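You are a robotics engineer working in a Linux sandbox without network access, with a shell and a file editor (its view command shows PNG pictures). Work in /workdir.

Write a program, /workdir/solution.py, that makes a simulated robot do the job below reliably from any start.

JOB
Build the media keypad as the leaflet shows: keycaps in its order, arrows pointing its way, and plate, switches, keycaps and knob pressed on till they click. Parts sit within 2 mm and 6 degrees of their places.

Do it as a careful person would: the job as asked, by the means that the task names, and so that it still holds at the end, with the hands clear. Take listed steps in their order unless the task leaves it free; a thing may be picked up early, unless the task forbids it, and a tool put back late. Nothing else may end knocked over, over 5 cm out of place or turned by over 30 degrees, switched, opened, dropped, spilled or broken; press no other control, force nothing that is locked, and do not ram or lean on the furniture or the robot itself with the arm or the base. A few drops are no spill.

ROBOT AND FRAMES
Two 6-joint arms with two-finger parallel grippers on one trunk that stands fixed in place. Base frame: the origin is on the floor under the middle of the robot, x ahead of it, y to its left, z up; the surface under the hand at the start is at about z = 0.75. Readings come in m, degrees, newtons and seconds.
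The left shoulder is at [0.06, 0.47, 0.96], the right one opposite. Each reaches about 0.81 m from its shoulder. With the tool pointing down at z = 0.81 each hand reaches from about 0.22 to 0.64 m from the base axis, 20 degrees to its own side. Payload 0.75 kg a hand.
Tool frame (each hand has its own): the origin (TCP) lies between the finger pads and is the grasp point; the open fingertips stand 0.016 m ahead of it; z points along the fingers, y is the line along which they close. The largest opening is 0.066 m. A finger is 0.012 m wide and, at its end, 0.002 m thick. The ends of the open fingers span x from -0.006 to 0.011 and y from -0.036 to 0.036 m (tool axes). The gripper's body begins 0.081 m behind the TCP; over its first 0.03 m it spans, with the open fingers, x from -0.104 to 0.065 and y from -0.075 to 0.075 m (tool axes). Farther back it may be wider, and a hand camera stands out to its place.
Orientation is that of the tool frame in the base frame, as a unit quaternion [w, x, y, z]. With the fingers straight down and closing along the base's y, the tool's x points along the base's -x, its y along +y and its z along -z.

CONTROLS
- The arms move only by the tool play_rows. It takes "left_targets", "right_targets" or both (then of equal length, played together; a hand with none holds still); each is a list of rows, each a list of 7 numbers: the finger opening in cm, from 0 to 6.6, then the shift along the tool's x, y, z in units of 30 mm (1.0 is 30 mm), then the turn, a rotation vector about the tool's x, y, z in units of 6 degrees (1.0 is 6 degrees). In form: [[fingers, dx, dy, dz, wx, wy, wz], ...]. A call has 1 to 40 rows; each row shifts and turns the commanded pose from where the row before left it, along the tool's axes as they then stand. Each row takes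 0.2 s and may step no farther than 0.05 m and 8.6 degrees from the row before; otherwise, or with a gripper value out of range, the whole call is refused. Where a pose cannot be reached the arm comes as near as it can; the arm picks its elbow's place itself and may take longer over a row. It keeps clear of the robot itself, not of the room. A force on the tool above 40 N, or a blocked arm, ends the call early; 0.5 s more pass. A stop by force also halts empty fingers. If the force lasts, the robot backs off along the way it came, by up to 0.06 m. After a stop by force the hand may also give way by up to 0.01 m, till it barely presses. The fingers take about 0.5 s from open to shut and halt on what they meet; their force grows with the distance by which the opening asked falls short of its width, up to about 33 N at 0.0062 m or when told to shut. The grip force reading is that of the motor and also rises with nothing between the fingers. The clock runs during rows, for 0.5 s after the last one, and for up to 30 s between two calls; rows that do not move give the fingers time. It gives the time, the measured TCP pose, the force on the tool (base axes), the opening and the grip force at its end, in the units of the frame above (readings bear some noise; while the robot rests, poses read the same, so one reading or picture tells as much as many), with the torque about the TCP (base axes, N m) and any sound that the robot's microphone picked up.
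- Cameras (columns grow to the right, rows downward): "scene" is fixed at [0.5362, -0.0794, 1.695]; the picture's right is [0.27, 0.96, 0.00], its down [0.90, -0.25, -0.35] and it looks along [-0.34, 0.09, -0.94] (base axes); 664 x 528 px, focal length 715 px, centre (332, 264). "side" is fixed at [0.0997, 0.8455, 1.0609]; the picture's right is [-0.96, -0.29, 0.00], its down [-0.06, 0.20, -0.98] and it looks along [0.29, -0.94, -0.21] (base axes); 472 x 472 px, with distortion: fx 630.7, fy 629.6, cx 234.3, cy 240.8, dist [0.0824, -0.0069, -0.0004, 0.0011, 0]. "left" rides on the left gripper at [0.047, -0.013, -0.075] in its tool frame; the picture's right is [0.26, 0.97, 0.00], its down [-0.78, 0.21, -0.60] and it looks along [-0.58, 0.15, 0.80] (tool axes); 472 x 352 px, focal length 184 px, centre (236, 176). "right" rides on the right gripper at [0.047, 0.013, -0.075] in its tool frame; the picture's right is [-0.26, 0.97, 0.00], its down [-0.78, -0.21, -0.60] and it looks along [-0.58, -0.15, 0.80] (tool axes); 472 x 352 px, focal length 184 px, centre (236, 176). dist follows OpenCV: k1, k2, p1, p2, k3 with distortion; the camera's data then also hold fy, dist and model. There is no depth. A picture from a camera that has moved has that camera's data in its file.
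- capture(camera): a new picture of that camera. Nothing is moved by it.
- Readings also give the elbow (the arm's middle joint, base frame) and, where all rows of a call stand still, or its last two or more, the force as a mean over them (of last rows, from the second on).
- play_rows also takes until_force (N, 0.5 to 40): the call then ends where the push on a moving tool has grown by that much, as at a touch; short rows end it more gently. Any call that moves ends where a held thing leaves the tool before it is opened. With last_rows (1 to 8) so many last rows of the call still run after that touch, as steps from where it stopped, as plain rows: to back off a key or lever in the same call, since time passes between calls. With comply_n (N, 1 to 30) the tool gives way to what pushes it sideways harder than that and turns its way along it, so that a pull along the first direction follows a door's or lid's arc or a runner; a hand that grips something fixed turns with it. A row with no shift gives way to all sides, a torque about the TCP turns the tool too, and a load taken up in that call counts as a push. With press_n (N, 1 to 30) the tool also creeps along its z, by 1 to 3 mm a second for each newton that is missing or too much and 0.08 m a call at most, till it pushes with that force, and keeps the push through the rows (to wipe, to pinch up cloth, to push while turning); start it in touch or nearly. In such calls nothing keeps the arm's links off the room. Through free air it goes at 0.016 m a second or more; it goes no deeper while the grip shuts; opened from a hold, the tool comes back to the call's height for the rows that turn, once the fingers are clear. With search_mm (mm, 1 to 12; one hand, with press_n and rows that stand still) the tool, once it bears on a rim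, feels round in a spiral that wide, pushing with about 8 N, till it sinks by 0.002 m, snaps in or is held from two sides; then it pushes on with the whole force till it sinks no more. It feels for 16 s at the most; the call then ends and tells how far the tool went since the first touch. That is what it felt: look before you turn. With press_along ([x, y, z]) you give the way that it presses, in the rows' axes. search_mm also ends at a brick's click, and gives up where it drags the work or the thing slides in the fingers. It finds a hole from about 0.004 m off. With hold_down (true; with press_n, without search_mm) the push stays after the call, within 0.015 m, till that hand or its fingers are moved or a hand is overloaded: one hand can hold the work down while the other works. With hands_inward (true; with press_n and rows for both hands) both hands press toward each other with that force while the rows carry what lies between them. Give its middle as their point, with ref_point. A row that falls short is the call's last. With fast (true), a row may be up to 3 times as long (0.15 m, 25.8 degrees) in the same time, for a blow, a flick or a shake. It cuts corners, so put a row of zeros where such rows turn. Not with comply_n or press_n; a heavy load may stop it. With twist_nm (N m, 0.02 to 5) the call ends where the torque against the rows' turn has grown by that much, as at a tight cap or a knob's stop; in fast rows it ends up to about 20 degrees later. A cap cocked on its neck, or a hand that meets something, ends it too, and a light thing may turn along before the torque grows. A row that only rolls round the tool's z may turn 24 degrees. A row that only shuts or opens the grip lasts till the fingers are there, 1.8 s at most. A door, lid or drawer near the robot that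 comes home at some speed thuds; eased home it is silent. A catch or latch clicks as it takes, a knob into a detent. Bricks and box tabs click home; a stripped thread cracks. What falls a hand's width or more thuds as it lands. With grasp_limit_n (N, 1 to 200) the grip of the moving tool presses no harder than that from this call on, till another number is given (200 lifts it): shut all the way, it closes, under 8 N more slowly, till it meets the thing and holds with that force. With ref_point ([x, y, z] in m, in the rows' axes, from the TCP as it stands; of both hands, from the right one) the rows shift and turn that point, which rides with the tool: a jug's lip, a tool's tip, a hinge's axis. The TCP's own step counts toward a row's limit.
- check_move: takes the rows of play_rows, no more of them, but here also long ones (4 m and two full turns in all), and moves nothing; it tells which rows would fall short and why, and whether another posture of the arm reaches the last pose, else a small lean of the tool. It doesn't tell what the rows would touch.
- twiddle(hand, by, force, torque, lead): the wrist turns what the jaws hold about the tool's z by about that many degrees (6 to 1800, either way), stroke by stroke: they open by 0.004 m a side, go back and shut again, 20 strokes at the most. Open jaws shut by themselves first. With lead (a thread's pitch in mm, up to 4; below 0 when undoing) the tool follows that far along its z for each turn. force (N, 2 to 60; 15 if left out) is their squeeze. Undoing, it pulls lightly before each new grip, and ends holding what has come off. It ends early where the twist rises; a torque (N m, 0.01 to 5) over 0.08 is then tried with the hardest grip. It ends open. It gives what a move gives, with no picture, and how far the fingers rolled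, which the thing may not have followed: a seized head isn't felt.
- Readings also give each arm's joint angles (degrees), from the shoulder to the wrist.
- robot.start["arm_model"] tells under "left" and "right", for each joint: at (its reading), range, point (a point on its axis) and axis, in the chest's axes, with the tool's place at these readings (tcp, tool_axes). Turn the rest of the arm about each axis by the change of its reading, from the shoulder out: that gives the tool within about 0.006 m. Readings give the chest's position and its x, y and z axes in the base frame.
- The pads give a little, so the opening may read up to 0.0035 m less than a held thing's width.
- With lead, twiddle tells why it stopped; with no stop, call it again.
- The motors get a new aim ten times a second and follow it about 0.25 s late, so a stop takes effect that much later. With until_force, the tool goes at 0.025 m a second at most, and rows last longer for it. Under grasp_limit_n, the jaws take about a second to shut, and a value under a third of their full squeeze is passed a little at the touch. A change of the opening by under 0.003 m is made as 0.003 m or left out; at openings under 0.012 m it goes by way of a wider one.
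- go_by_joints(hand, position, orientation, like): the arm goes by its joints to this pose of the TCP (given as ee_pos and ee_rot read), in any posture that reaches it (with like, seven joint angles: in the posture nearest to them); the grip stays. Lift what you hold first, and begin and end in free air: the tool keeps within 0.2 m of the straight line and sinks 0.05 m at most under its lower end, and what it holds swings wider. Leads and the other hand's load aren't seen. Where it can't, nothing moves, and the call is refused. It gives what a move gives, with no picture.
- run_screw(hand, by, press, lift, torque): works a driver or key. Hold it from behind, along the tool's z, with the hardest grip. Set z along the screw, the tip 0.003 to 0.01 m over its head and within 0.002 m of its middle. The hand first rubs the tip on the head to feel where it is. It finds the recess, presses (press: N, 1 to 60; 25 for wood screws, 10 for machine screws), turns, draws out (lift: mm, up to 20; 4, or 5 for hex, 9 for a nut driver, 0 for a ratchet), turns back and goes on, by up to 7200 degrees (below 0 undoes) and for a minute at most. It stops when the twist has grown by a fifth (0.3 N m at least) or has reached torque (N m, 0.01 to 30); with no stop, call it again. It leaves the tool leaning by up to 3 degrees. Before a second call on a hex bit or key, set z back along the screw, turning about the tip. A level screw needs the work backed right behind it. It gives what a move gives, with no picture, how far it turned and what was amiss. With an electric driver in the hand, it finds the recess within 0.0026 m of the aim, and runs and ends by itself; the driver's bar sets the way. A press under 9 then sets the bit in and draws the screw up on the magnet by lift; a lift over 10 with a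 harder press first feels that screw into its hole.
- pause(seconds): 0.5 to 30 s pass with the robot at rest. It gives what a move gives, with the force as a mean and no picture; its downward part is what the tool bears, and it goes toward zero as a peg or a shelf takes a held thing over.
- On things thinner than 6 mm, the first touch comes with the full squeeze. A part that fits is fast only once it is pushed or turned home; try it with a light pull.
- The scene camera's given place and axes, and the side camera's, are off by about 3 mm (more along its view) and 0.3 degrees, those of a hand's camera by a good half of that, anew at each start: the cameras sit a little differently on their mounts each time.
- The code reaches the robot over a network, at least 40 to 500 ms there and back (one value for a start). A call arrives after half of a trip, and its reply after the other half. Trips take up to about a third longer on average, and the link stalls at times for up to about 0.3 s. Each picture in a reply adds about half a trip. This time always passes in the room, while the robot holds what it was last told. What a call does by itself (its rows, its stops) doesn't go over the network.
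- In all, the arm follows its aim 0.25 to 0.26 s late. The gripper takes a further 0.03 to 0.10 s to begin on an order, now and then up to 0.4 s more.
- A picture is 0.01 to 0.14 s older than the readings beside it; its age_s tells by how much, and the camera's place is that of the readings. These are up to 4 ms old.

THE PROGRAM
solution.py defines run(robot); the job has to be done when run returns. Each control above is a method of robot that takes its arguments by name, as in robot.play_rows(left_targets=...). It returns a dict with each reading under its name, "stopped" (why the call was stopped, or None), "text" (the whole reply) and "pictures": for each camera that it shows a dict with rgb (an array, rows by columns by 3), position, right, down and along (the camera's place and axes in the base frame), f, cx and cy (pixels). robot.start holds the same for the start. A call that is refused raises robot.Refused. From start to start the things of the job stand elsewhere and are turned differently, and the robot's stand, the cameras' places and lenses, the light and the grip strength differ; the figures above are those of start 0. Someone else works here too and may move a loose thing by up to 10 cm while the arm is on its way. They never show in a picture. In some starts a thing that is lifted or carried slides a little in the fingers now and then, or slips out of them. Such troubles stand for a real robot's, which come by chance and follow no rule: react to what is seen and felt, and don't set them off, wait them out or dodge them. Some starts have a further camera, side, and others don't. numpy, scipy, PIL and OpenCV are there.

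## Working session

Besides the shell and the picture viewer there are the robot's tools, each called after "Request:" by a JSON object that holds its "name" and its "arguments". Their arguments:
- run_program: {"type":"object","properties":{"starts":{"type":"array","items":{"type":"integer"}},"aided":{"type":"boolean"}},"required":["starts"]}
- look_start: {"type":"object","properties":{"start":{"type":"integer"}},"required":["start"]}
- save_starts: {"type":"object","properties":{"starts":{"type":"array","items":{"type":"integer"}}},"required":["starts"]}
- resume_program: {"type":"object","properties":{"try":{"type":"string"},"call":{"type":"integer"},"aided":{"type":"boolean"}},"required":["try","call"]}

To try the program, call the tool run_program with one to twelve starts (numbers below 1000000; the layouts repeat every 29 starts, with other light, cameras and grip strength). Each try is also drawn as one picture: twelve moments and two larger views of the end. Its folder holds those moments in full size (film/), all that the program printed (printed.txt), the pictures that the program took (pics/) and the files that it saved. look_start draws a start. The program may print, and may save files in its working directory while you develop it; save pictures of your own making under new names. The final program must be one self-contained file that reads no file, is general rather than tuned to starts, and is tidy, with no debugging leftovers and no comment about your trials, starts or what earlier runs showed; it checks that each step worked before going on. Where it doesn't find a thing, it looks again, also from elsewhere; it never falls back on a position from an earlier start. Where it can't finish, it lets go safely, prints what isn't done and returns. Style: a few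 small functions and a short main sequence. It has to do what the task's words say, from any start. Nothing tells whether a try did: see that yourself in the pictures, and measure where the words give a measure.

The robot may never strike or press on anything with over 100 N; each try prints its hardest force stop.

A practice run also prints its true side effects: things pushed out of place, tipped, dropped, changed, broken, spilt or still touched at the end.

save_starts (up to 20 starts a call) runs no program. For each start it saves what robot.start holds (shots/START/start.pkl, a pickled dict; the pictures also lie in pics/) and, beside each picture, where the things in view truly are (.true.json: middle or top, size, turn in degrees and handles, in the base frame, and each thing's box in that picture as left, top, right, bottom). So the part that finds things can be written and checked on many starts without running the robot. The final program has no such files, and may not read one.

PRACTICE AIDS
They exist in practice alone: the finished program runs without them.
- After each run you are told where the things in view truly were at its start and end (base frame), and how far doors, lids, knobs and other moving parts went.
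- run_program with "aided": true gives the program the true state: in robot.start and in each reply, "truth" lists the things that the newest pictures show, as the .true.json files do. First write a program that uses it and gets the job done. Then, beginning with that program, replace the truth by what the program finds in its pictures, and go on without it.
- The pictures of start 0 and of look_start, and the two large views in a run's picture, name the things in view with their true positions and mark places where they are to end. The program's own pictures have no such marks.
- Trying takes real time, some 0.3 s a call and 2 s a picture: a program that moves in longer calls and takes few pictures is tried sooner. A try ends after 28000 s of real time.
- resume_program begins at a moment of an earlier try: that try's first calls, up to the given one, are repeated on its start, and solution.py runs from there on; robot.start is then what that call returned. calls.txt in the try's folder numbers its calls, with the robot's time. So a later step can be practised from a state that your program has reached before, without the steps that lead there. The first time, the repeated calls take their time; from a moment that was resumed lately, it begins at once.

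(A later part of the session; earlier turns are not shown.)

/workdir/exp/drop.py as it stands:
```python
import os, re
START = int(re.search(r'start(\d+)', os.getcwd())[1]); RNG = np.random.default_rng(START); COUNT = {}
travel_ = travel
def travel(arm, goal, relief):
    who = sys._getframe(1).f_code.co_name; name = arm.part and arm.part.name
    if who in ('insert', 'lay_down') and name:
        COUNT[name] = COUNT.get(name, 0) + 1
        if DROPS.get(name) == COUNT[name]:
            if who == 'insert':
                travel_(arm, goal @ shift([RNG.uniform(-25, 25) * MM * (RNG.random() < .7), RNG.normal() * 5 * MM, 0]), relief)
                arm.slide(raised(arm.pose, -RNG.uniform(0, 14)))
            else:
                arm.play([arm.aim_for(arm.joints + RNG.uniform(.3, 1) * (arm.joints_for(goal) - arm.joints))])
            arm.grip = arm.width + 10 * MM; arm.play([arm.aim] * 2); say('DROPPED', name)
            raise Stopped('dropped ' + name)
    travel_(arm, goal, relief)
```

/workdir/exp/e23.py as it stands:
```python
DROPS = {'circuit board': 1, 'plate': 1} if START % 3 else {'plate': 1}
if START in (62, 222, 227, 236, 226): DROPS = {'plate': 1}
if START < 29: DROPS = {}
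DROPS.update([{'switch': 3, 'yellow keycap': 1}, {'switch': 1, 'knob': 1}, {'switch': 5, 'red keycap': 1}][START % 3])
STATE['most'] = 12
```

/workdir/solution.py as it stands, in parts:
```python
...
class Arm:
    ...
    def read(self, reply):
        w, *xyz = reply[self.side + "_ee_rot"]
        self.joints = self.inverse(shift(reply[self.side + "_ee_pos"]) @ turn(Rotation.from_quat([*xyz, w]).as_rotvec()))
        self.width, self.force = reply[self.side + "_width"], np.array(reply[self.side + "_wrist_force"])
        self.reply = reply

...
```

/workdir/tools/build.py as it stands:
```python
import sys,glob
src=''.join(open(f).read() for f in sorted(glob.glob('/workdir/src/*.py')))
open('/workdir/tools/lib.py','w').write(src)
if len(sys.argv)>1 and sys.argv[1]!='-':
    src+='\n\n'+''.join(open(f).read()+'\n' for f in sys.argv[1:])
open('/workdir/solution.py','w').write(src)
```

```bash
cd /workdir && cat exp/trace.py && python3 tools/build.py exp/trace.py exp/drop.py exp/e23.py && python3 -c "
import ast;ast.parse(open('solution.py').read())"
```

```text
import pickle, sys, time, traceback, functools
np.set_printoptions(precision=2, suppress=True, linewidth=200)
OUT = open('out.txt', 'w', buffering=1); DEPTH = [0]; PICS = []; MOVES = []; STATE = dict(troubles=0, cap=2600, most=9, tag='')
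class Enough(Exception): pass
def say(*a): print(' ' * DEPTH[0], *a, file=OUT)
def fmt(T): return '[%s]' % ' '.join('%.1f' % v for v in np.r_[T[:3, 3] / MM, rotation_vector(T) / DEG])
def brief(v):
    if isinstance(v, (Kind, Big)): return v.name
    if isinstance(v, Arm): return v.side
    if isinstance(v, Thing): return 'Thing(%s %s%s)' % (v.kind and v.kind.name, (v.point / MM).round(), '' if v.pose is None else ' T%d' % (tilt_of(v.pose) / DEG))
    if isinstance(v, np.ndarray): return fmt(v) if v.shape == (4, 4) else str(v.round(1)) if v.shape == (3,) else str(v.shape)
    if isinstance(v, float): return '%.3f' % v
    if isinstance(v, tuple): return ' '.join(map(brief, v))
    return '' if isinstance(v, (Bench, View, Relief, list)) else str(v)
class Spy:
    def __init__(s, robot): s.r = robot; s.n = 0; s.t = 0; s.truth = None; s.start = robot.start; s.Refused = robot.Refused
    def __getattr__(s, name):
        def call(**k):
            if s.n > STATE['cap'] or STATE['troubles'] > STATE['most']: raise Enough('enough')
            try: r = getattr(s.r, name)(**k)
            except s.Refused as e: s.n += 1; say('!! refused', name, str(e)[:150]); raise
            s.n += 1; s.t = r.get('time', s.t)
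            if name == 'capture':
                s.truth = r.get('truth'); s.pic = r['pictures'][k['camera']]
                if k['camera'] == 'scene': PICS.append(('scene', s.pic, camera_pose(s.pic), None, None, s.truth, [], 'scene'))
            odd = [l for l in r['text'].split('\n') if 'heard' in l or 'short' in l]
            if odd or r.get('stopped'): say('!!', s.n, odd, r.get('stopped'), r.get('left_wrist_force'))
            return r
        return call
def traced(name, owner=None):
    f = getattr(owner, name) if owner else globals()[name]
    @functools.wraps(f)
    def g(*a, **k):
        say('>', name, '#%d t%.0f' % (SPY.n, SPY.t), brief(tuple(x for x in a if not isinstance(x, np.ndarray)))); DEPTH[0] += 1; STATE['tag'] = name
        if name in CHECKPOINTS: checkpoint(a[0])
        try: r = f(*a, **k)
        except Trouble as e:
            if not hasattr(e, 'said'): say('TROUBLE', e); print('#%d' % SPY.n, e); e.said = 1; STATE['troubles'] += 1
            raise
        finally: DEPTH[0] -= 1
        if r is not None: say('<', name, brief(r))
        elif name == 'inspect': say('<', brief(a[1]), a[1] in a[0].loose)
        elif name == 'survey': say('<', ' '.join(str((t.point[:2] / MM).round()) + PAINTS[np.argmax(t.paints[:-1])][:3] for t in a[0].loose))
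        return r
    setattr(owner, name, g) if owner else globals().__setitem__(name, g)
CHECKPOINTS = ('fit_small', 'fit_plate', 'fit_circuit_board')
def checkpoint(b):
    idx = lambda k: KINDS.index(k) if k else None
    pickle.dump(dict(arms=[{k: v for k, v in vars(a).items() if k not in ('robot', 'part')} for a in b.arms], board=b.board, leaflet=b.leaflet,
        parts=[vars(p) for p in (b.circuit, b.plate, b.keypad)], big=[p.name for p in b.big], loose=[(t.point, t.paints, idx(t.kind), t.pose) for t in b.loose]), open('ck%d.pkl' % SPY.n, 'wb'))
def restore(robot, name):
    S = pickle.load(open('/workdir/runs/' + name, 'rb')); b = Bench.__new__(Bench); b.robot = robot
    b.arms = b.left, b.right = Arm.__new__(Arm), Arm.__new__(Arm)
    for a, d in zip(b.arms, S['arms']): vars(a).update(d); a.robot = robot; a.part = None; a.read(robot.start)
    b.board, b.leaflet = S['board'], S['leaflet']; parts = b.circuit, b.plate, b.keypad = [Big(**{k: v for k, v in d.items() if k != "littered"}) for d in S["parts"]]; b.big = [p for p in parts if p.name in S['big']]
    b.wary, b.tips = False, 0; b.loose = [Thing(p, q, None if k is None else KINDS[k], T) for p, q, k, T in S['loose']]
    return b
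for n in '''inspect look_over_table pick_up set_down choose_grasp choose_any_grasp move_into_the_open make_room measure_big find_big lay_down move_big put_on_pins
 back_on_stands press_on lower fit_circuit_board fit_plate insert fit_small calibrate recover free_hands put_right tip_off take_big turn_over'''.split():
    if n in globals(): traced(n)
traced('survey', Bench); traced('get_ready', Bench)
locate_ = locate
def locate(view, edges, guess, spread, frame=None):
    pose, q = locate_(view, edges, guess, spread, frame); who = sys._getframe(1).f_code.co_name
    say(who, 'pic%d q%.2f' % (len(PICS) - 1, q), fmt(inv(guess) @ pose)); PICS[-1][6].append((edges, guess, pose))
    return pose, q
readings_ = readings
def readings(views, *a):
    r = readings_(views, *a); s = sorted(r, key=lambda x: -x[0]); say('pic%d' % (len(PICS) - 1), ' | '.join('%s %.2f T%d' % (k.name[:6], s, tilt_of(p) / DEG) for s, k, p in s[:5]))
    if r: PICS[-1][6].append((s[0][1].edges, s[0][2], s[0][2]))
    return r
look_ = Arm.look
def look(a):
    v = look_(a); PICS.append((STATE.get('tag'), SPY.pic, v.pose, a.pose, a.width, SPY.truth, [], a.side)); return v
Arm.look = look
slide_ = Arm.slide
def slide(a, goal, step=15 * MM):
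    slide_(a, goal, step)
    if step < 4 * MM: say('slide', fmt(inv(goal) @ a.pose), 'F', a.force)
Arm.slide = slide
settle_ = Arm.settle
def settle(a, goal, *r):
    n = SPY.n; settle_(a, goal, *r); say('settle', SPY.n - n, fmt(inv(goal) @ a.pose))
Arm.settle = settle
push_ = Arm.push
def push(a, rest, force, rows=4):
    push_(a, rest, force, rows); say('push', force, fmt(inv(a.true_pose(rest)) @ a.pose), 'F', a.force)
Arm.push = push
grip_ = Arm.set_grip
def set_grip(a, width, **k):
    grip_(a, width, **k)
    if width == 0: say('width', a.width)
Arm.set_grip = set_grip
main_ = run
def run(robot):
    global SPY
    SPY = Spy(robot)
    try: globals().get('main', main_)(SPY)
    except (Trouble, Enough) as e: print('GAVE UP', e)
    except Exception: say(traceback.format_exc()); print(traceback.format_exc().strip().split('\n')[-1])
    say('end #%d t%.0f cpu %.0f pics %d' % (SPY.n, SPY.t, time.process_time(), len(PICS))); print('end #%d' % SPY.n)
    pickle.dump(PICS, open('pics.pkl', 'wb'))
```

```bash
cd /workdir && cat src/i_bench.py src/j_plan.py src/k_handle.py
```

```text
# ---------------------------------------------------------------- what lies where

@dataclass(eq=False)
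class Big:
    """One of the long parts. Its frame lies in the middle of its underside."""
    name: str
    edges: np.ndarray
    blocks: list            # outlines and their heights
    width: float
    hold: float             # the height of the fingertips on it
    height: float           # at which it lies over the mat at first
    handle: tuple = None    # x, width and hold of a bit by which it can be lifted from above, however it lies
    pose: np.ndarray = None
    home: np.ndarray = None
    lost: bool = False      # whether it may no longer lie at its pose

    @property
    def corners(self):
        return at_height(along_outline(oblong(160, self.width), 8), 0)

    def paint_in(self, view, board):
        """How likely each pixel shows the part's colour."""
        find_paints(view, board)
        green = view.shares[..., PAINTS.index("green")]
        return green if self.edges is CIRCUIT_EDGES else view.cover - green

    def painted(self, view, paint, pose):
        inside = at_height(along_outline(oblong(150, 36), 5), np.median(self.edges[:, 2]) / MM)
        return sample(paint, view.project(carry(pose, inside))).mean()

    def on_stands(self):
        return (self.home is not None and gap(self.pose[:3, 3], self.home[:3, 3]) < 20 * MM
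                and abs(carry(inv(self.home) @ self.pose, self.corners)[:, 2]).max() < 4 * MM)

    def lies_at(self, places):
        ends = at_height(oblong(146, 24), 0)
        return np.linalg.norm(carry(places, ends) - carry(self.pose, ends), axis=-1).max(-1).min() < 3.7 * MM


@dataclass(eq=False)
class Thing:
    """A loose small part; its kind and pose are known once it has been looked at closely."""
    point: np.ndarray
    paints: np.ndarray
    kind: Kind = None
    pose: np.ndarray = None

    def block(self):
        if self.pose is None:
            return shift(self.point), disc(21), 9
        corners = carry(self.pose, self.kind.corners) / MM
        return np.eye(4), cv2.convexHull(corners[:, :2].astype(np.float32))[:, 0], corners[:, 2].max()


class Bench:
    """The robot's two arms, and what it knows of the things before it."""

    def __init__(self, robot):
        self.robot = robot
        self.arms = self.left, self.right = Arm(robot, "left"), Arm(robot, "right")
        self.plate = Big("plate", PLATE_EDGES, [(oblong(160, 46), 5)], 46, 0.3, 8, (69.7, 20.3, 1))
        self.circuit = Big("circuit board", CIRCUIT_EDGES, [(oblong(154, 40), 1.6), (disc(16, KNOB_X), 20)], 40, -3.5, 8,
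                           (KNOB_X, 12, 2.6))
        self.keypad = Big("case", CASE_EDGES, [(oblong(160, 46), 14), (oblong(66, 34), 19), (oblong(150, 4), 25)], 46, 4, 0)
        self.big, self.loose = [self.plate, self.circuit, self.keypad], []
        self.wary, self.tips = False, 0     # whether a part may have fallen on the keypad, and how often that was tilted

    def relief(self, without=None, fixed_only=False):
        blocks = [(self.board, oblong(590, 210), 0), (self.board, RACK, 6.2),
                  (np.eye(4), oblong(354, 2000), 850),                          # the robot's stand
                  (self.leaflet, oblong(1200, 300, 0, 178), 25),                # tools beside the leaflet
                  (self.leaflet, oblong(300, 300, -470, -60), 40)]              # the dish
        blocks += [(self.board, stand, 8) for stand in STANDS]
        blocks += [(part.pose, *block) for part in self.big if part is not without for block in part.blocks]
        blocks += [thing.block() for thing in self.loose if thing is not without and not fixed_only]
        return Relief(self.board, self.leaflet, blocks)

    def over_rack(self, point):
        return bool((abs(carry(inv(self.board), point)[:2] / MM - RACK.mean(0)) < np.ptp(RACK, axis=0) / 2 + 3).all())

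    def sort_out(self, view):
        """Keeps those paints of the view that lie over the bare mat or table, and the bright ones over the dark rack."""
        pixels = np.stack(np.meshgrid(*[np.arange(size) + 0.5 for size in view.open.shape[::-1]]), -1)
        x, y, _ = np.moveaxis(carry(inv(self.leaflet), view.hits(pixels, TABLE_Z)) / MM, -1, 0)
        fixed, behind = self.relief(fixed_only=True), np.zeros(x.shape)
        for level in MAT_Z + np.array([2, 6, 12, 18, 24, 31, 38]) * MM:
            points = view.hits(pixels, level)
            top = fixed.tops(points, [2])[0]
            behind = np.maximum(behind, (top - MAT_Z) * (top > level) * (points[..., 0] > 0.185))
        low = (x > -295) & (x < 358) & (y > -265) & (y < np.where(abs(x) < 216, -1, 25)) & (behind < 7 * MM)
        bare = low & (behind == 0)
        find_paints(view, self.board)
        view.shares[..., :-1] *= low[..., None]
        view.shares[~bare, -3:-1] = view.shares[~bare, -3:-1] ** 3 * [1, 0]
        view.cover = np.clip(2.5 * np.where(bare, view.cover, view.shares[..., :-1].sum(2)) - 1.25, 0, 1)
        return view

    def note_loose(self, view, near=None, steepest=42 * DEG):
        """Brings the list of loose parts up to date with this view. Around `near` it adds none that may be mere glare."""
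        steep = lambda point: unit(view.pose[:3, 3] - point)[2] > np.cos(steepest)
        patch = np.mgrid[-4:5:2, -4:5:2, 0:1].reshape(3, -1).T * MM
        self.sort_out(view)
        self.loose = [thing for thing in self.loose
                      if not (steep(thing.point) and paints_at(view, thing.point + patch)[-1] > 0.9)]
        frame = self.board @ shift([20 * MM, 0, 5 * MM])
        cover, grid = top_view(view, view.cover, frame, (0.36, 0.17), 1.5 * MM)
        cover = cv2.GaussianBlur(cover, (0, 0), 3)
        cover -= np.maximum(*[cv2.morphologyEx(cover, cv2.MORPH_OPEN, np.ones(line)) for line in ((1, 41), (41, 1))])
        for peak in sorted(peaks(cover, 4, 0.23), key=lambda peak: -cover[peak]):
            point = carry(frame, [*grid[peak], 0])
            paints = paints_at(view, point + patch)
            point = view.hits(view.project(point), floor_under(self.board, point) + 6 * MM)
            wanted = near is None or gap(point, near) < 50 * MM and paints[PAINTS.index("white")] < 0.8 * paints[:-1].sum()
            if wanted and steep(point) and all(gap(point, thing.point) > 13 * MM for thing in self.loose):
                self.loose.append(Thing(point, paints))
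        return view

    def spot_big(self, view, part):
        """The two likeliest poses of a long part in a picture from afar; a lost one may lean."""
        paint = part.paint_in(view, self.board)
        homes = [other.home for other in self.big if other is not part and other.pose is not None and not other.lost and other.on_stands()]

        def worth(fit):
            pose, quality = fit
            own = part.home is not None and gap(pose[:3, 3], part.home[:3, 3]) < 12 * MM
            taken = any(gap(pose[:3, 3], home[:3, 3]) < 40 * MM for home in homes)
            outside = max(0, off_board(self.board, pose[:3, 3]) + 15) / 100
            return quality + 0.3 * part.painted(view, paint, pose) + 0.15 * own - 0.3 * taken - 0.15 * self.over_rack(pose[:3, 3]) - outside

        rolls, give = ((-40, -22, 0, 22, 40), 5) if part.lost else ((0,), 0.1)
        guesses = [guess for roll in rolls for guess in spot_long_part(view, paint, self.board, part.edges, part.height, roll * DEG)]
        fits = [refine([view], part.edges, guess, (2, 2, 0.1, give, give, 1.5), (3, 2, 1.5)) for guess in guesses]
        best, *others = [pose for pose, _ in sorted(fits, key=worth, reverse=True)]
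        return best, max(others, key=lambda pose: gap(pose[:3, 3], best[:3, 3]) > 15 * MM or abs(pose[:3, 0] @ best[:3, 0]) < 0.95)

    def scene(self):
        return View(self.robot.capture(camera="scene")["pictures"]["scene"])

    def park(self, *arms):
        for arm in arms:
            drawn_in, parked = parking(arm)
            if not np.allclose(arm.joints, parked, atol=4 * DEG):
                travel(arm, arm.true_pose(drawn_in), self.relief())
                arm.swing(parked)

    def use(self, arm):
        """Takes the other arm out of this one's way, and this one back from its side."""
        self.park(self.left if arm is self.right else self.right)
        drawn_in, parked = parking(arm)
        if np.allclose(arm.joints, parked, atol=4 * DEG):
            arm.swing(drawn_in)
        return arm

    def survey(self):
        self.park(*self.arms)
        self.loose = []
        return self.note_loose(self.scene(), steepest=70 * DEG)

    def get_ready(self):
        """Finds the board and the things on it, and calibrates both arms against them."""
        for arm in self.arms:
            for joints in parking(arm):
                arm.swing(joints)
        view = self.scene()
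        self.board, quality = find_board(view)
        if quality < 0.25:
            raise Trouble("the project board is not to be seen")
        self.leaflet = find_leaflet(view, self.board)
        self.plate.home, self.circuit.home = self.board @ shift(np.array([[-195, -45, 8], [-195, 45, 8]]) * MM)
        for part in self.big:
            part.pose, _ = self.spot_big(view, part)
        self.note_loose(view, steepest=70 * DEG)
        for arm in (self.right, self.left):
            calibrate(self.use(arm), self.board, [(part.edges, part.pose) for part in self.big])


# ---------------------------------------------------------------- choosing grasps

APPROACH = 30               # mm along the fingers
REGRASP = 10                # the cost of setting a part down and taking it anew
YAWS, LEANS, SLANTS = np.arange(0, 360, 30), np.arange(-50, 51, 5), np.arange(0, 360, 5)


def gripping(height, slant=0.0, depth=0.0, x=0.0):
    """The tool's pose in a part's frame, its tips `depth` past the point at this height."""
    return pointing_down(np.array([x, 0, height]) * MM, 0, slant) @ shift(depth * MM * Z - FINGERTIP)


def opening(kind):
    return (kind.width + 8) * MM


def strain(arm, poses):
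    """How awkward these poses are for the arm; infinite where it cannot come and go."""
    q = np.array([arm.joints_for(each) for each in (poses, backed(poses, APPROACH), raised(poses, 25))])
    slack = np.minimum(q - LOWEST, HIGHEST - q).min(0) / DEG
    cost = np.exp(-slack.clip(0) / [2, 2, 11, 10, 5, 4]) @ [4, 4, 16, 4, 4, 4] + 8 * (1 + poses[..., 2, 2])
    return np.where((slack > 0).all(-1) & (poses[..., 2, 2] < -0.5), cost, np.inf)


def effort(arm, poses, relief, width):
    """The strain of these poses, plus a cost for how near the hand comes to other things."""
    cost = strain(arm, poses)
    room = relief.room(carry(poses[cost < np.inf], hand_points(width)))
    cost[cost < np.inf] += np.where(room < -2, np.inf, 16 * np.exp(-room / 2))
    return cost


def free_spots(bench, relief):
    """Clear places on the mat, spread out from where both hands reach."""
    points = carry(bench.board, at_height(np.mgrid[-270:271:6, -78:79:6].reshape(2, -1).T, 0))
    room = relief.room(points[:, None] + at_height(np.vstack([disc(26, corners=16), disc(12, corners=6)]), 1))
    order = np.argsort(abs(points[:, 1]) + abs(points[:, 0] - 0.33) / 2 - room * 0.01)
    spots = []
    for point in points[order][room[order] >= 5]:
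        if all(gap(point, spot) > 25 * MM for spot in spots):
            spots.append(point)
    return shift(spots[:30])


def wall_spots(bench, relief):
    spots = bench.board @ WALL_SPOTS
    return spots[relief.room(carry(spots, at_height(np.mgrid[-16:1:4, -12:13:4].reshape(2, -1).T, -7))) >= 2]


class Regrasps:
    """The cheapest ways of getting a held part upright into the left hand by setting it down and taking it anew.

    A grasp's slant is the angle between the fingers and the part's own down, about the line along which they close.
    """

    def __init__(self, bench, kind, relief):
        free = free_spots(bench, relief)
        self.spots = np.concatenate([free, wall_spots(bench, relief)]) if PROPPED in kind.rests else free
        poses = self.spots[:, None, None] @ about(Z, YAWS * DEG)[:, None] @ gripping(4.5, LEANS * DEG)
        self.efforts = np.array([effort(arm, poses, relief, opening(kind)) for arm in bench.arms])     # arm, spot, yaw, lean
        straight = np.max([np.roll(self.efforts[0, :, :, len(LEANS) // 2], 3 * i, 1) for i in range(4)], 0)
        at_wall = (np.arange(len(self.spots)) >= len(free))[:, None]
        self.holding = np.full((2, len(SLANTS)), np.inf)                                              # arm, slant
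        for _ in range(5):
            self.letting_go = np.full((len(SLANTS), *straight.shape), np.inf)                          # tilt, spot, yaw
            for rest in kind.rests:
                taking = [(self.efforts + self.holding[:, None, None, np.round((LEANS - tilt) / 5).astype(int) % 72]).min((0, 3))
                          for tilt in (rest, -rest)]
                lying_so = np.minimum(taking[0], np.roll(taking[1], 6, 1))
                if rest in (0, 180):
                    lying_so = np.minimum(lying_so, np.roll(lying_so, 3, 1))
                if rest == 0:
                    lying_so = np.minimum(lying_so, straight)
                lying_so = np.where(at_wall & (YAWS == 0) if rest == PROPPED else ~at_wall, lying_so, np.inf)
                for tilt, cost in ((rest, lying_so), (-rest, np.roll(lying_so, 6, 1))):
                    topple = (wrap(SLANTS - tilt, 360) / (8 if rest else 17)) ** 4
                    self.letting_go = np.minimum(self.letting_go, REGRASP + cost + topple[:, None, None])
            self.holding = np.array([[self.placings(hand, slant).min() for slant in SLANTS] for hand in (0, 1)])

    def placings(self, hand, slant):
        """The whole cost by spot, yaw and lean at which this hand may set the part down."""
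        return self.efforts[hand] + np.moveaxis(self.letting_go[np.round((LEANS - slant) / 5).astype(int) % 72], 0, -1)

    def best_placing(self, hand, slant):
        costs = self.placings(hand, slant)
        spot, yaw, lean = np.unravel_index(np.argmin(costs), costs.shape)
        return self.spots[spot] @ pointing_down(0 * Z, YAWS[yaw] * DEG, LEANS[lean] * DEG)


def choose_grasp(bench, thing, seat, reluctance):
    """The arm and grasp with which best to take the part, and that grasp's effort; `reluctance` weighs against regrasps."""
    kind, relief = thing.kind, bench.relief(without=thing)
    turns = about(Z, np.linspace(0, 2 * np.pi, max(4, kind.turns), endpoint=False))
    fitting = strain(bench.left, seat @ HALF_TURNS @ gripping(kind.hold)).clip(0, 999)
    grasps = turns @ gripping(kind.hold)
    costs = effort(bench.left, thing.pose @ grasps, relief, opening(kind))
    costs += [fitting[0], np.inf, fitting[1], np.inf] if kind.turns == 1 else fitting.min()
    options = [(costs - fitting.min(), bench.left, grasps)]
    if options[0][0].min() > REGRASP + reluctance:
        for arm, onward in zip(bench.arms, Regrasps(bench, kind, relief).holding):
            for x, height, fault in [(0, 4.5, 0), (0, 7.8, 8)] + [(-4, 4.5, 4), (4, 4.5, 4)] * (kind is not KNOB):
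                grasps = turns[:, None] @ gripping(kind.middle, SLANTS * DEG, max(kind.middle - height, -0.8), x)
                costs = effort(arm, thing.pose @ grasps, relief, opening(kind)) + onward + fault + reluctance
                options.append((costs.ravel(), arm, grasps.reshape(-1, 4, 4)))
    costs, arm, grasps = min(options, key=lambda option: option[0].min())
    grasp = grasps[np.argmin(costs)]
    return arm, grasp, effort(arm, thing.pose @ grasp[None], relief, opening(kind))[0] if costs.min() < np.inf else np.inf


def choose_any_grasp(bench, thing):
    """Like `choose_grasp`, for a hemmed-in part that may be taken by any two sides or corners; also gives the opening."""
    relief, corners, options = bench.relief(without=thing), carry(thing.pose, thing.kind.corners), []
    low = corners[:, 2].min()
    for spin in about(Z, np.arange(0, 360, 10) * DEG):
        tools = shift([*thing.point[:2], low]) @ spin @ gripping(max(4.5, (thing.point[2] - low) / MM - 2), LEANS * DEG)
        width = 2 * abs((corners - thing.point) @ spin[:3, 1]).max() + 6 * MM
        for arm in bench.arms:
            costs = effort(arm, tools, relief, width) + (width - opening(thing.kind)) / (2 * MM)
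            options.append((arm, inv(thing.pose) @ tools[np.argmin(costs)], costs.min(), width))
    return min(options, key=lambda option: option[2])


def seated_tools(bench, seat):
    """The poses at which the left hand, with its fingers across the keypad, has the part that it holds in the seat."""
    arm = bench.left
    tools = seat @ about(Z, np.linspace(0, 2 * np.pi, arm.part.turns, endpoint=False)) @ inv(arm.held)
    across = abs(tools[:, 1, 1])
    return bench.keypad.pose @ tools[(across > max(0.95, across.max() - 1e-3)) & (tools[:, 2, 2] < -0.95)]


# ---------------------------------------------------------------- looking at small parts and moving them

def look_at(bench, arm, point, distance, earlier=()):
    """A view of the point with the fingers this far from it, from another side than the earlier views."""
    relief = bench.relief()
    yaw, lean = np.mgrid[0:360:15, -40:41:20].reshape(2, -1) * DEG
    poses = np.concatenate([pointing_down(point, yaw, lean) @ shift(np.array([x, 0, -distance]) * MM) for x in (-8, -45)])
    sights = unit((poses @ arm.true_mount())[:, :3, 3] - point)
    cost = abs(arm.joints_for(poses) - arm.joints).max(1) + 100 * ~arm.reaches(poses) + np.repeat([0, 4], len(yaw))
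    cost -= relief.room(carry(raised(poses, -10), hand_points(45 * MM)))
    cost += 8 * np.maximum(0, np.arccos(sights[:, 2]) - (45 if earlier else 25) * DEG)
    for view in earlier:
        cost += 8 * np.maximum(0, 35 * DEG - np.arccos(np.clip(sights @ unit(view.pose[:3, 3] - point), -1, 1)))
    arm.grip = 45 * MM
    travel(arm, poses[np.argmin(cost)], relief)
    return arm.look()


def inspect(bench, thing):
    """Finds out what the thing is and how it lies, or strikes it from the list."""
    left, right = [gap(thing.point, arm.shoulder) for arm in bench.arms]
    arm = bench.use(bench.left if left < max(0.58, right) else bench.right)
    floors = [bench.board] + [raised(bench.board, 6.2)] * bench.over_rack(thing.point)
    views = [bench.note_loose(look_at(bench, arm, thing.point, 50), thing.point)]
    while thing in bench.loose and len(views) < 4:
        views.append(bench.note_loose(look_at(bench, arm, thing.point, 50, views), thing.point))
        found = [reading for floor in floors for reading in readings(views, floor, thing.point, [thing.kind] if thing.kind else KINDS)]
        for kind in {kind for _, kind, _ in found if PROPPED in kind.rests}:
            found += propped_readings(views, bench.board, thing.point, kind)
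        score, kind, pose = max(found, key=lambda reading: reading[0], default=(0, None, None))
        if score < 0.3:
            break
        rivals = [rival for rival, other, lie in found
                  if other is not kind or lie[:3, 2] @ pose[:3, 2] < 0.95 or abs(lie[2, 3] - pose[2, 3]) > 4 * MM]
        if len(views) == 4 or score > max(rivals, default=0) + 0.1:
            thing.kind, thing.pose, thing.point = kind, pose, centre(kind, pose)
            return
    bench.loose = [other for other in bench.loose if other is not thing]


def overviews(bench, arms):
    """Pictures of the whole table, each searched for loose parts: the scene camera's, then those of these hands."""
    yield bench.survey()
    for arm in arms:
        for x, y in itertools.product((-230, -100, 30) if arm is bench.left else (290, 160), (-55, 55)):
            yield bench.note_loose(look_at(bench, bench.use(arm), carry(bench.board, np.array([x, y, 0]) * MM), 100))


def find(bench, kind, count=1):
    """A loose part of this kind whose pose is known. It looks on till it has seen `count` of them."""
    for _ in itertools.chain([None], overviews(bench, bench.arms)):
        for _ in range(12):
            known = [thing for thing in bench.loose if thing.kind is kind]
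            likely = [thing for thing in bench.loose if not thing.kind and resemblance(kind, thing.paints) > 0.3]
            if len(known) >= count and known[-1].pose is not None:
                return known[-1]
            if len(known) >= count:
                inspect(bench, known[-1])
            elif likely:
                inspect(bench, max(likely, key=lambda thing: resemblance(kind, thing.paints)))
    raise Missing(f"a {kind.name} is missing")


def measure_held(arm, view):
    """Brings the pose of the held small part up to date from this picture."""
    arm.check_hold()
    kind, guess = arm.part, arm.pose @ arm.held
    frame = moved_to(arm.pose, centre(kind, guess))
    pose, quality = locate(view, kind.edges, guess, (1.5, 0.7, 1, 2, 4, 2), frame)
    if quality < 0.3:
        fits = [locate(view, kind.edges, frame @ about(Y, angle * DEG) @ inv(frame) @ guess, (3, 1, 2, 3, 6, 3), frame) for angle in (-20, 0, 20)]
        pose, _ = max(fits + [(pose, quality + 0.05)], key=lambda fit: fit[1])
    contrast = mark_contrast([view], kind, [pose])
    contrast[0] += 0.25
    arm.held = inv(arm.pose) @ pose @ kind.aliases[np.argmax(contrast)]


def reach_for(bench, arm, thing, grasp, width):
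    """Puts the open fingers around the part; gives the part's pose as it was seen last."""
    arm.grip = width + 10 * MM
    travel(bench.use(arm), backed(thing.pose @ grasp, APPROACH), bench.relief())
    view = bench.note_loose(arm.look(), thing.point)
    pose, quality = locate(view, thing.kind.edges, thing.pose, (2.5, 2.5, 0.2, 1, 1, 3), shift(thing.point))
    if quality < 0.15 or thing not in bench.loose:
        raise Trouble(f"the {thing.kind.name} is no longer where it was")
    arm.grip, goal = width, pose @ grasp
    arm.slide(backed(goal, 15), 5 * MM)
    arm.settle(backed(goal, 12), goal[:3, 2], MM)
    arm.slide(goal, 3 * MM)
    if np.linalg.norm((goal - arm.pose)[:3, 3]) > 1.2 * MM:
        arm.play([arm.aim + np.clip(arm.joints_for(goal) - arm.joints, -0.5 * DEG, 0.5 * DEG)])
    bench.loose.remove(thing)
    return pose


def pick_up(bench, arm, thing, grasp):
    kind = thing.kind
    arm.take(kind, reach_for(bench, arm, thing, grasp, opening(kind)), kind.width, kind.middle * MM * Z)
    arm.slide(raised(backed(arm.pose, 10), 20))
    measure_held(arm, arm.look())


def set_down(bench, arm):
    """Sets the held part down on a free spot, turned as far toward upright as the hand can; gives it as a loose thing."""
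    kind, held, relief = arm.part, arm.held, bench.relief()
    slant = np.arctan2(held[0, 2], -held[2, 2]) / DEG
    tool = Regrasps(bench, kind, relief).best_placing(bench.arms.index(arm), slant)
    pose = grounded(kind, shift(tool[:3, 3] - centre(kind, tool @ held)) @ tool @ held, MAT_Z)
    goal = pose @ inv(held)
    travel(arm, raised(backed(goal, 12), 12), relief)
    arm.slide(backed(goal, 10))
    arm.settle(backed(goal, 6), goal[:3, 2], MM)
    arm.check_hold()
    arm.slide(backed(goal, -1), 2 * MM)
    arm.release()
    bench.loose.append(Thing(centre(kind, pose), None, kind))
    arm.slide(backed(goal, APPROACH))
    return bench.loose[-1]


def move_into_the_open(bench, thing, arm, grasp, width):
    """Carries a hemmed-in part to a free spot as it lies."""
    pose = reach_for(bench, arm, thing, grasp, width)
    arm.set_grip(0)
    level = flat(*centre(thing.kind, pose), np.arctan2(-arm.pose[0, 1], arm.pose[1, 1]))
    width, corners = max(arm.width / MM, 9), carry(inv(level) @ pose, thing.kind.corners)
    arm.take(replace(thing.kind, width=width, middle=0, rests=(0,), corners=corners), level, width, corners.mean(0))
    arm.slide(raised(backed(arm.pose, 10), 20))
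    set_down(bench, arm).kind = thing.kind


def make_room(bench, thing, worth):
    """Moves the part, or else a neighbour, into the open if that takes less effort than `worth`; tells whether it did."""
    near = sorted(bench.loose, key=lambda other: gap(other.point, thing.point))
    for other in [other for other in near if gap(other.point, thing.point) < 45 * MM]:
        if other.pose is None:
            inspect(bench, other)
        if other not in bench.loose:
            return True
        arm, grasp, cost, width = choose_any_grasp(bench, other)
        if cost < worth:
            move_into_the_open(bench, other, arm, grasp, width)
            return True
    return False


def fetch(bench, kind, seat):
    """Gets a part of this kind upright into the left hand; gives the tool's pose that would seat it."""
    for moves in range(12):
        thing = find(bench, kind)
        arm, grasp, cost = choose_grasp(bench, thing, bench.keypad.pose @ seat, 3 * moves)
        if cost > 18 + 3 * moves and make_room(bench, thing, cost - 6):
            continue
        if cost == np.inf:
            raise Missing(f"no hand can get at the {kind.name}")
        pick_up(bench, arm, thing, grasp)
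        if arm is bench.left and carry(inv(arm.held), FINGERTIP)[2] / MM > kind.hold - 3.5:
            tools = [tool for tool in seated_tools(bench, seat) if strain(arm, tool) < np.inf]
            if tools:
                return min(tools, key=lambda tool: strain(arm, tool))
        set_down(bench, arm)
    raise Trouble(f"the {kind.name} would not come upright")
```

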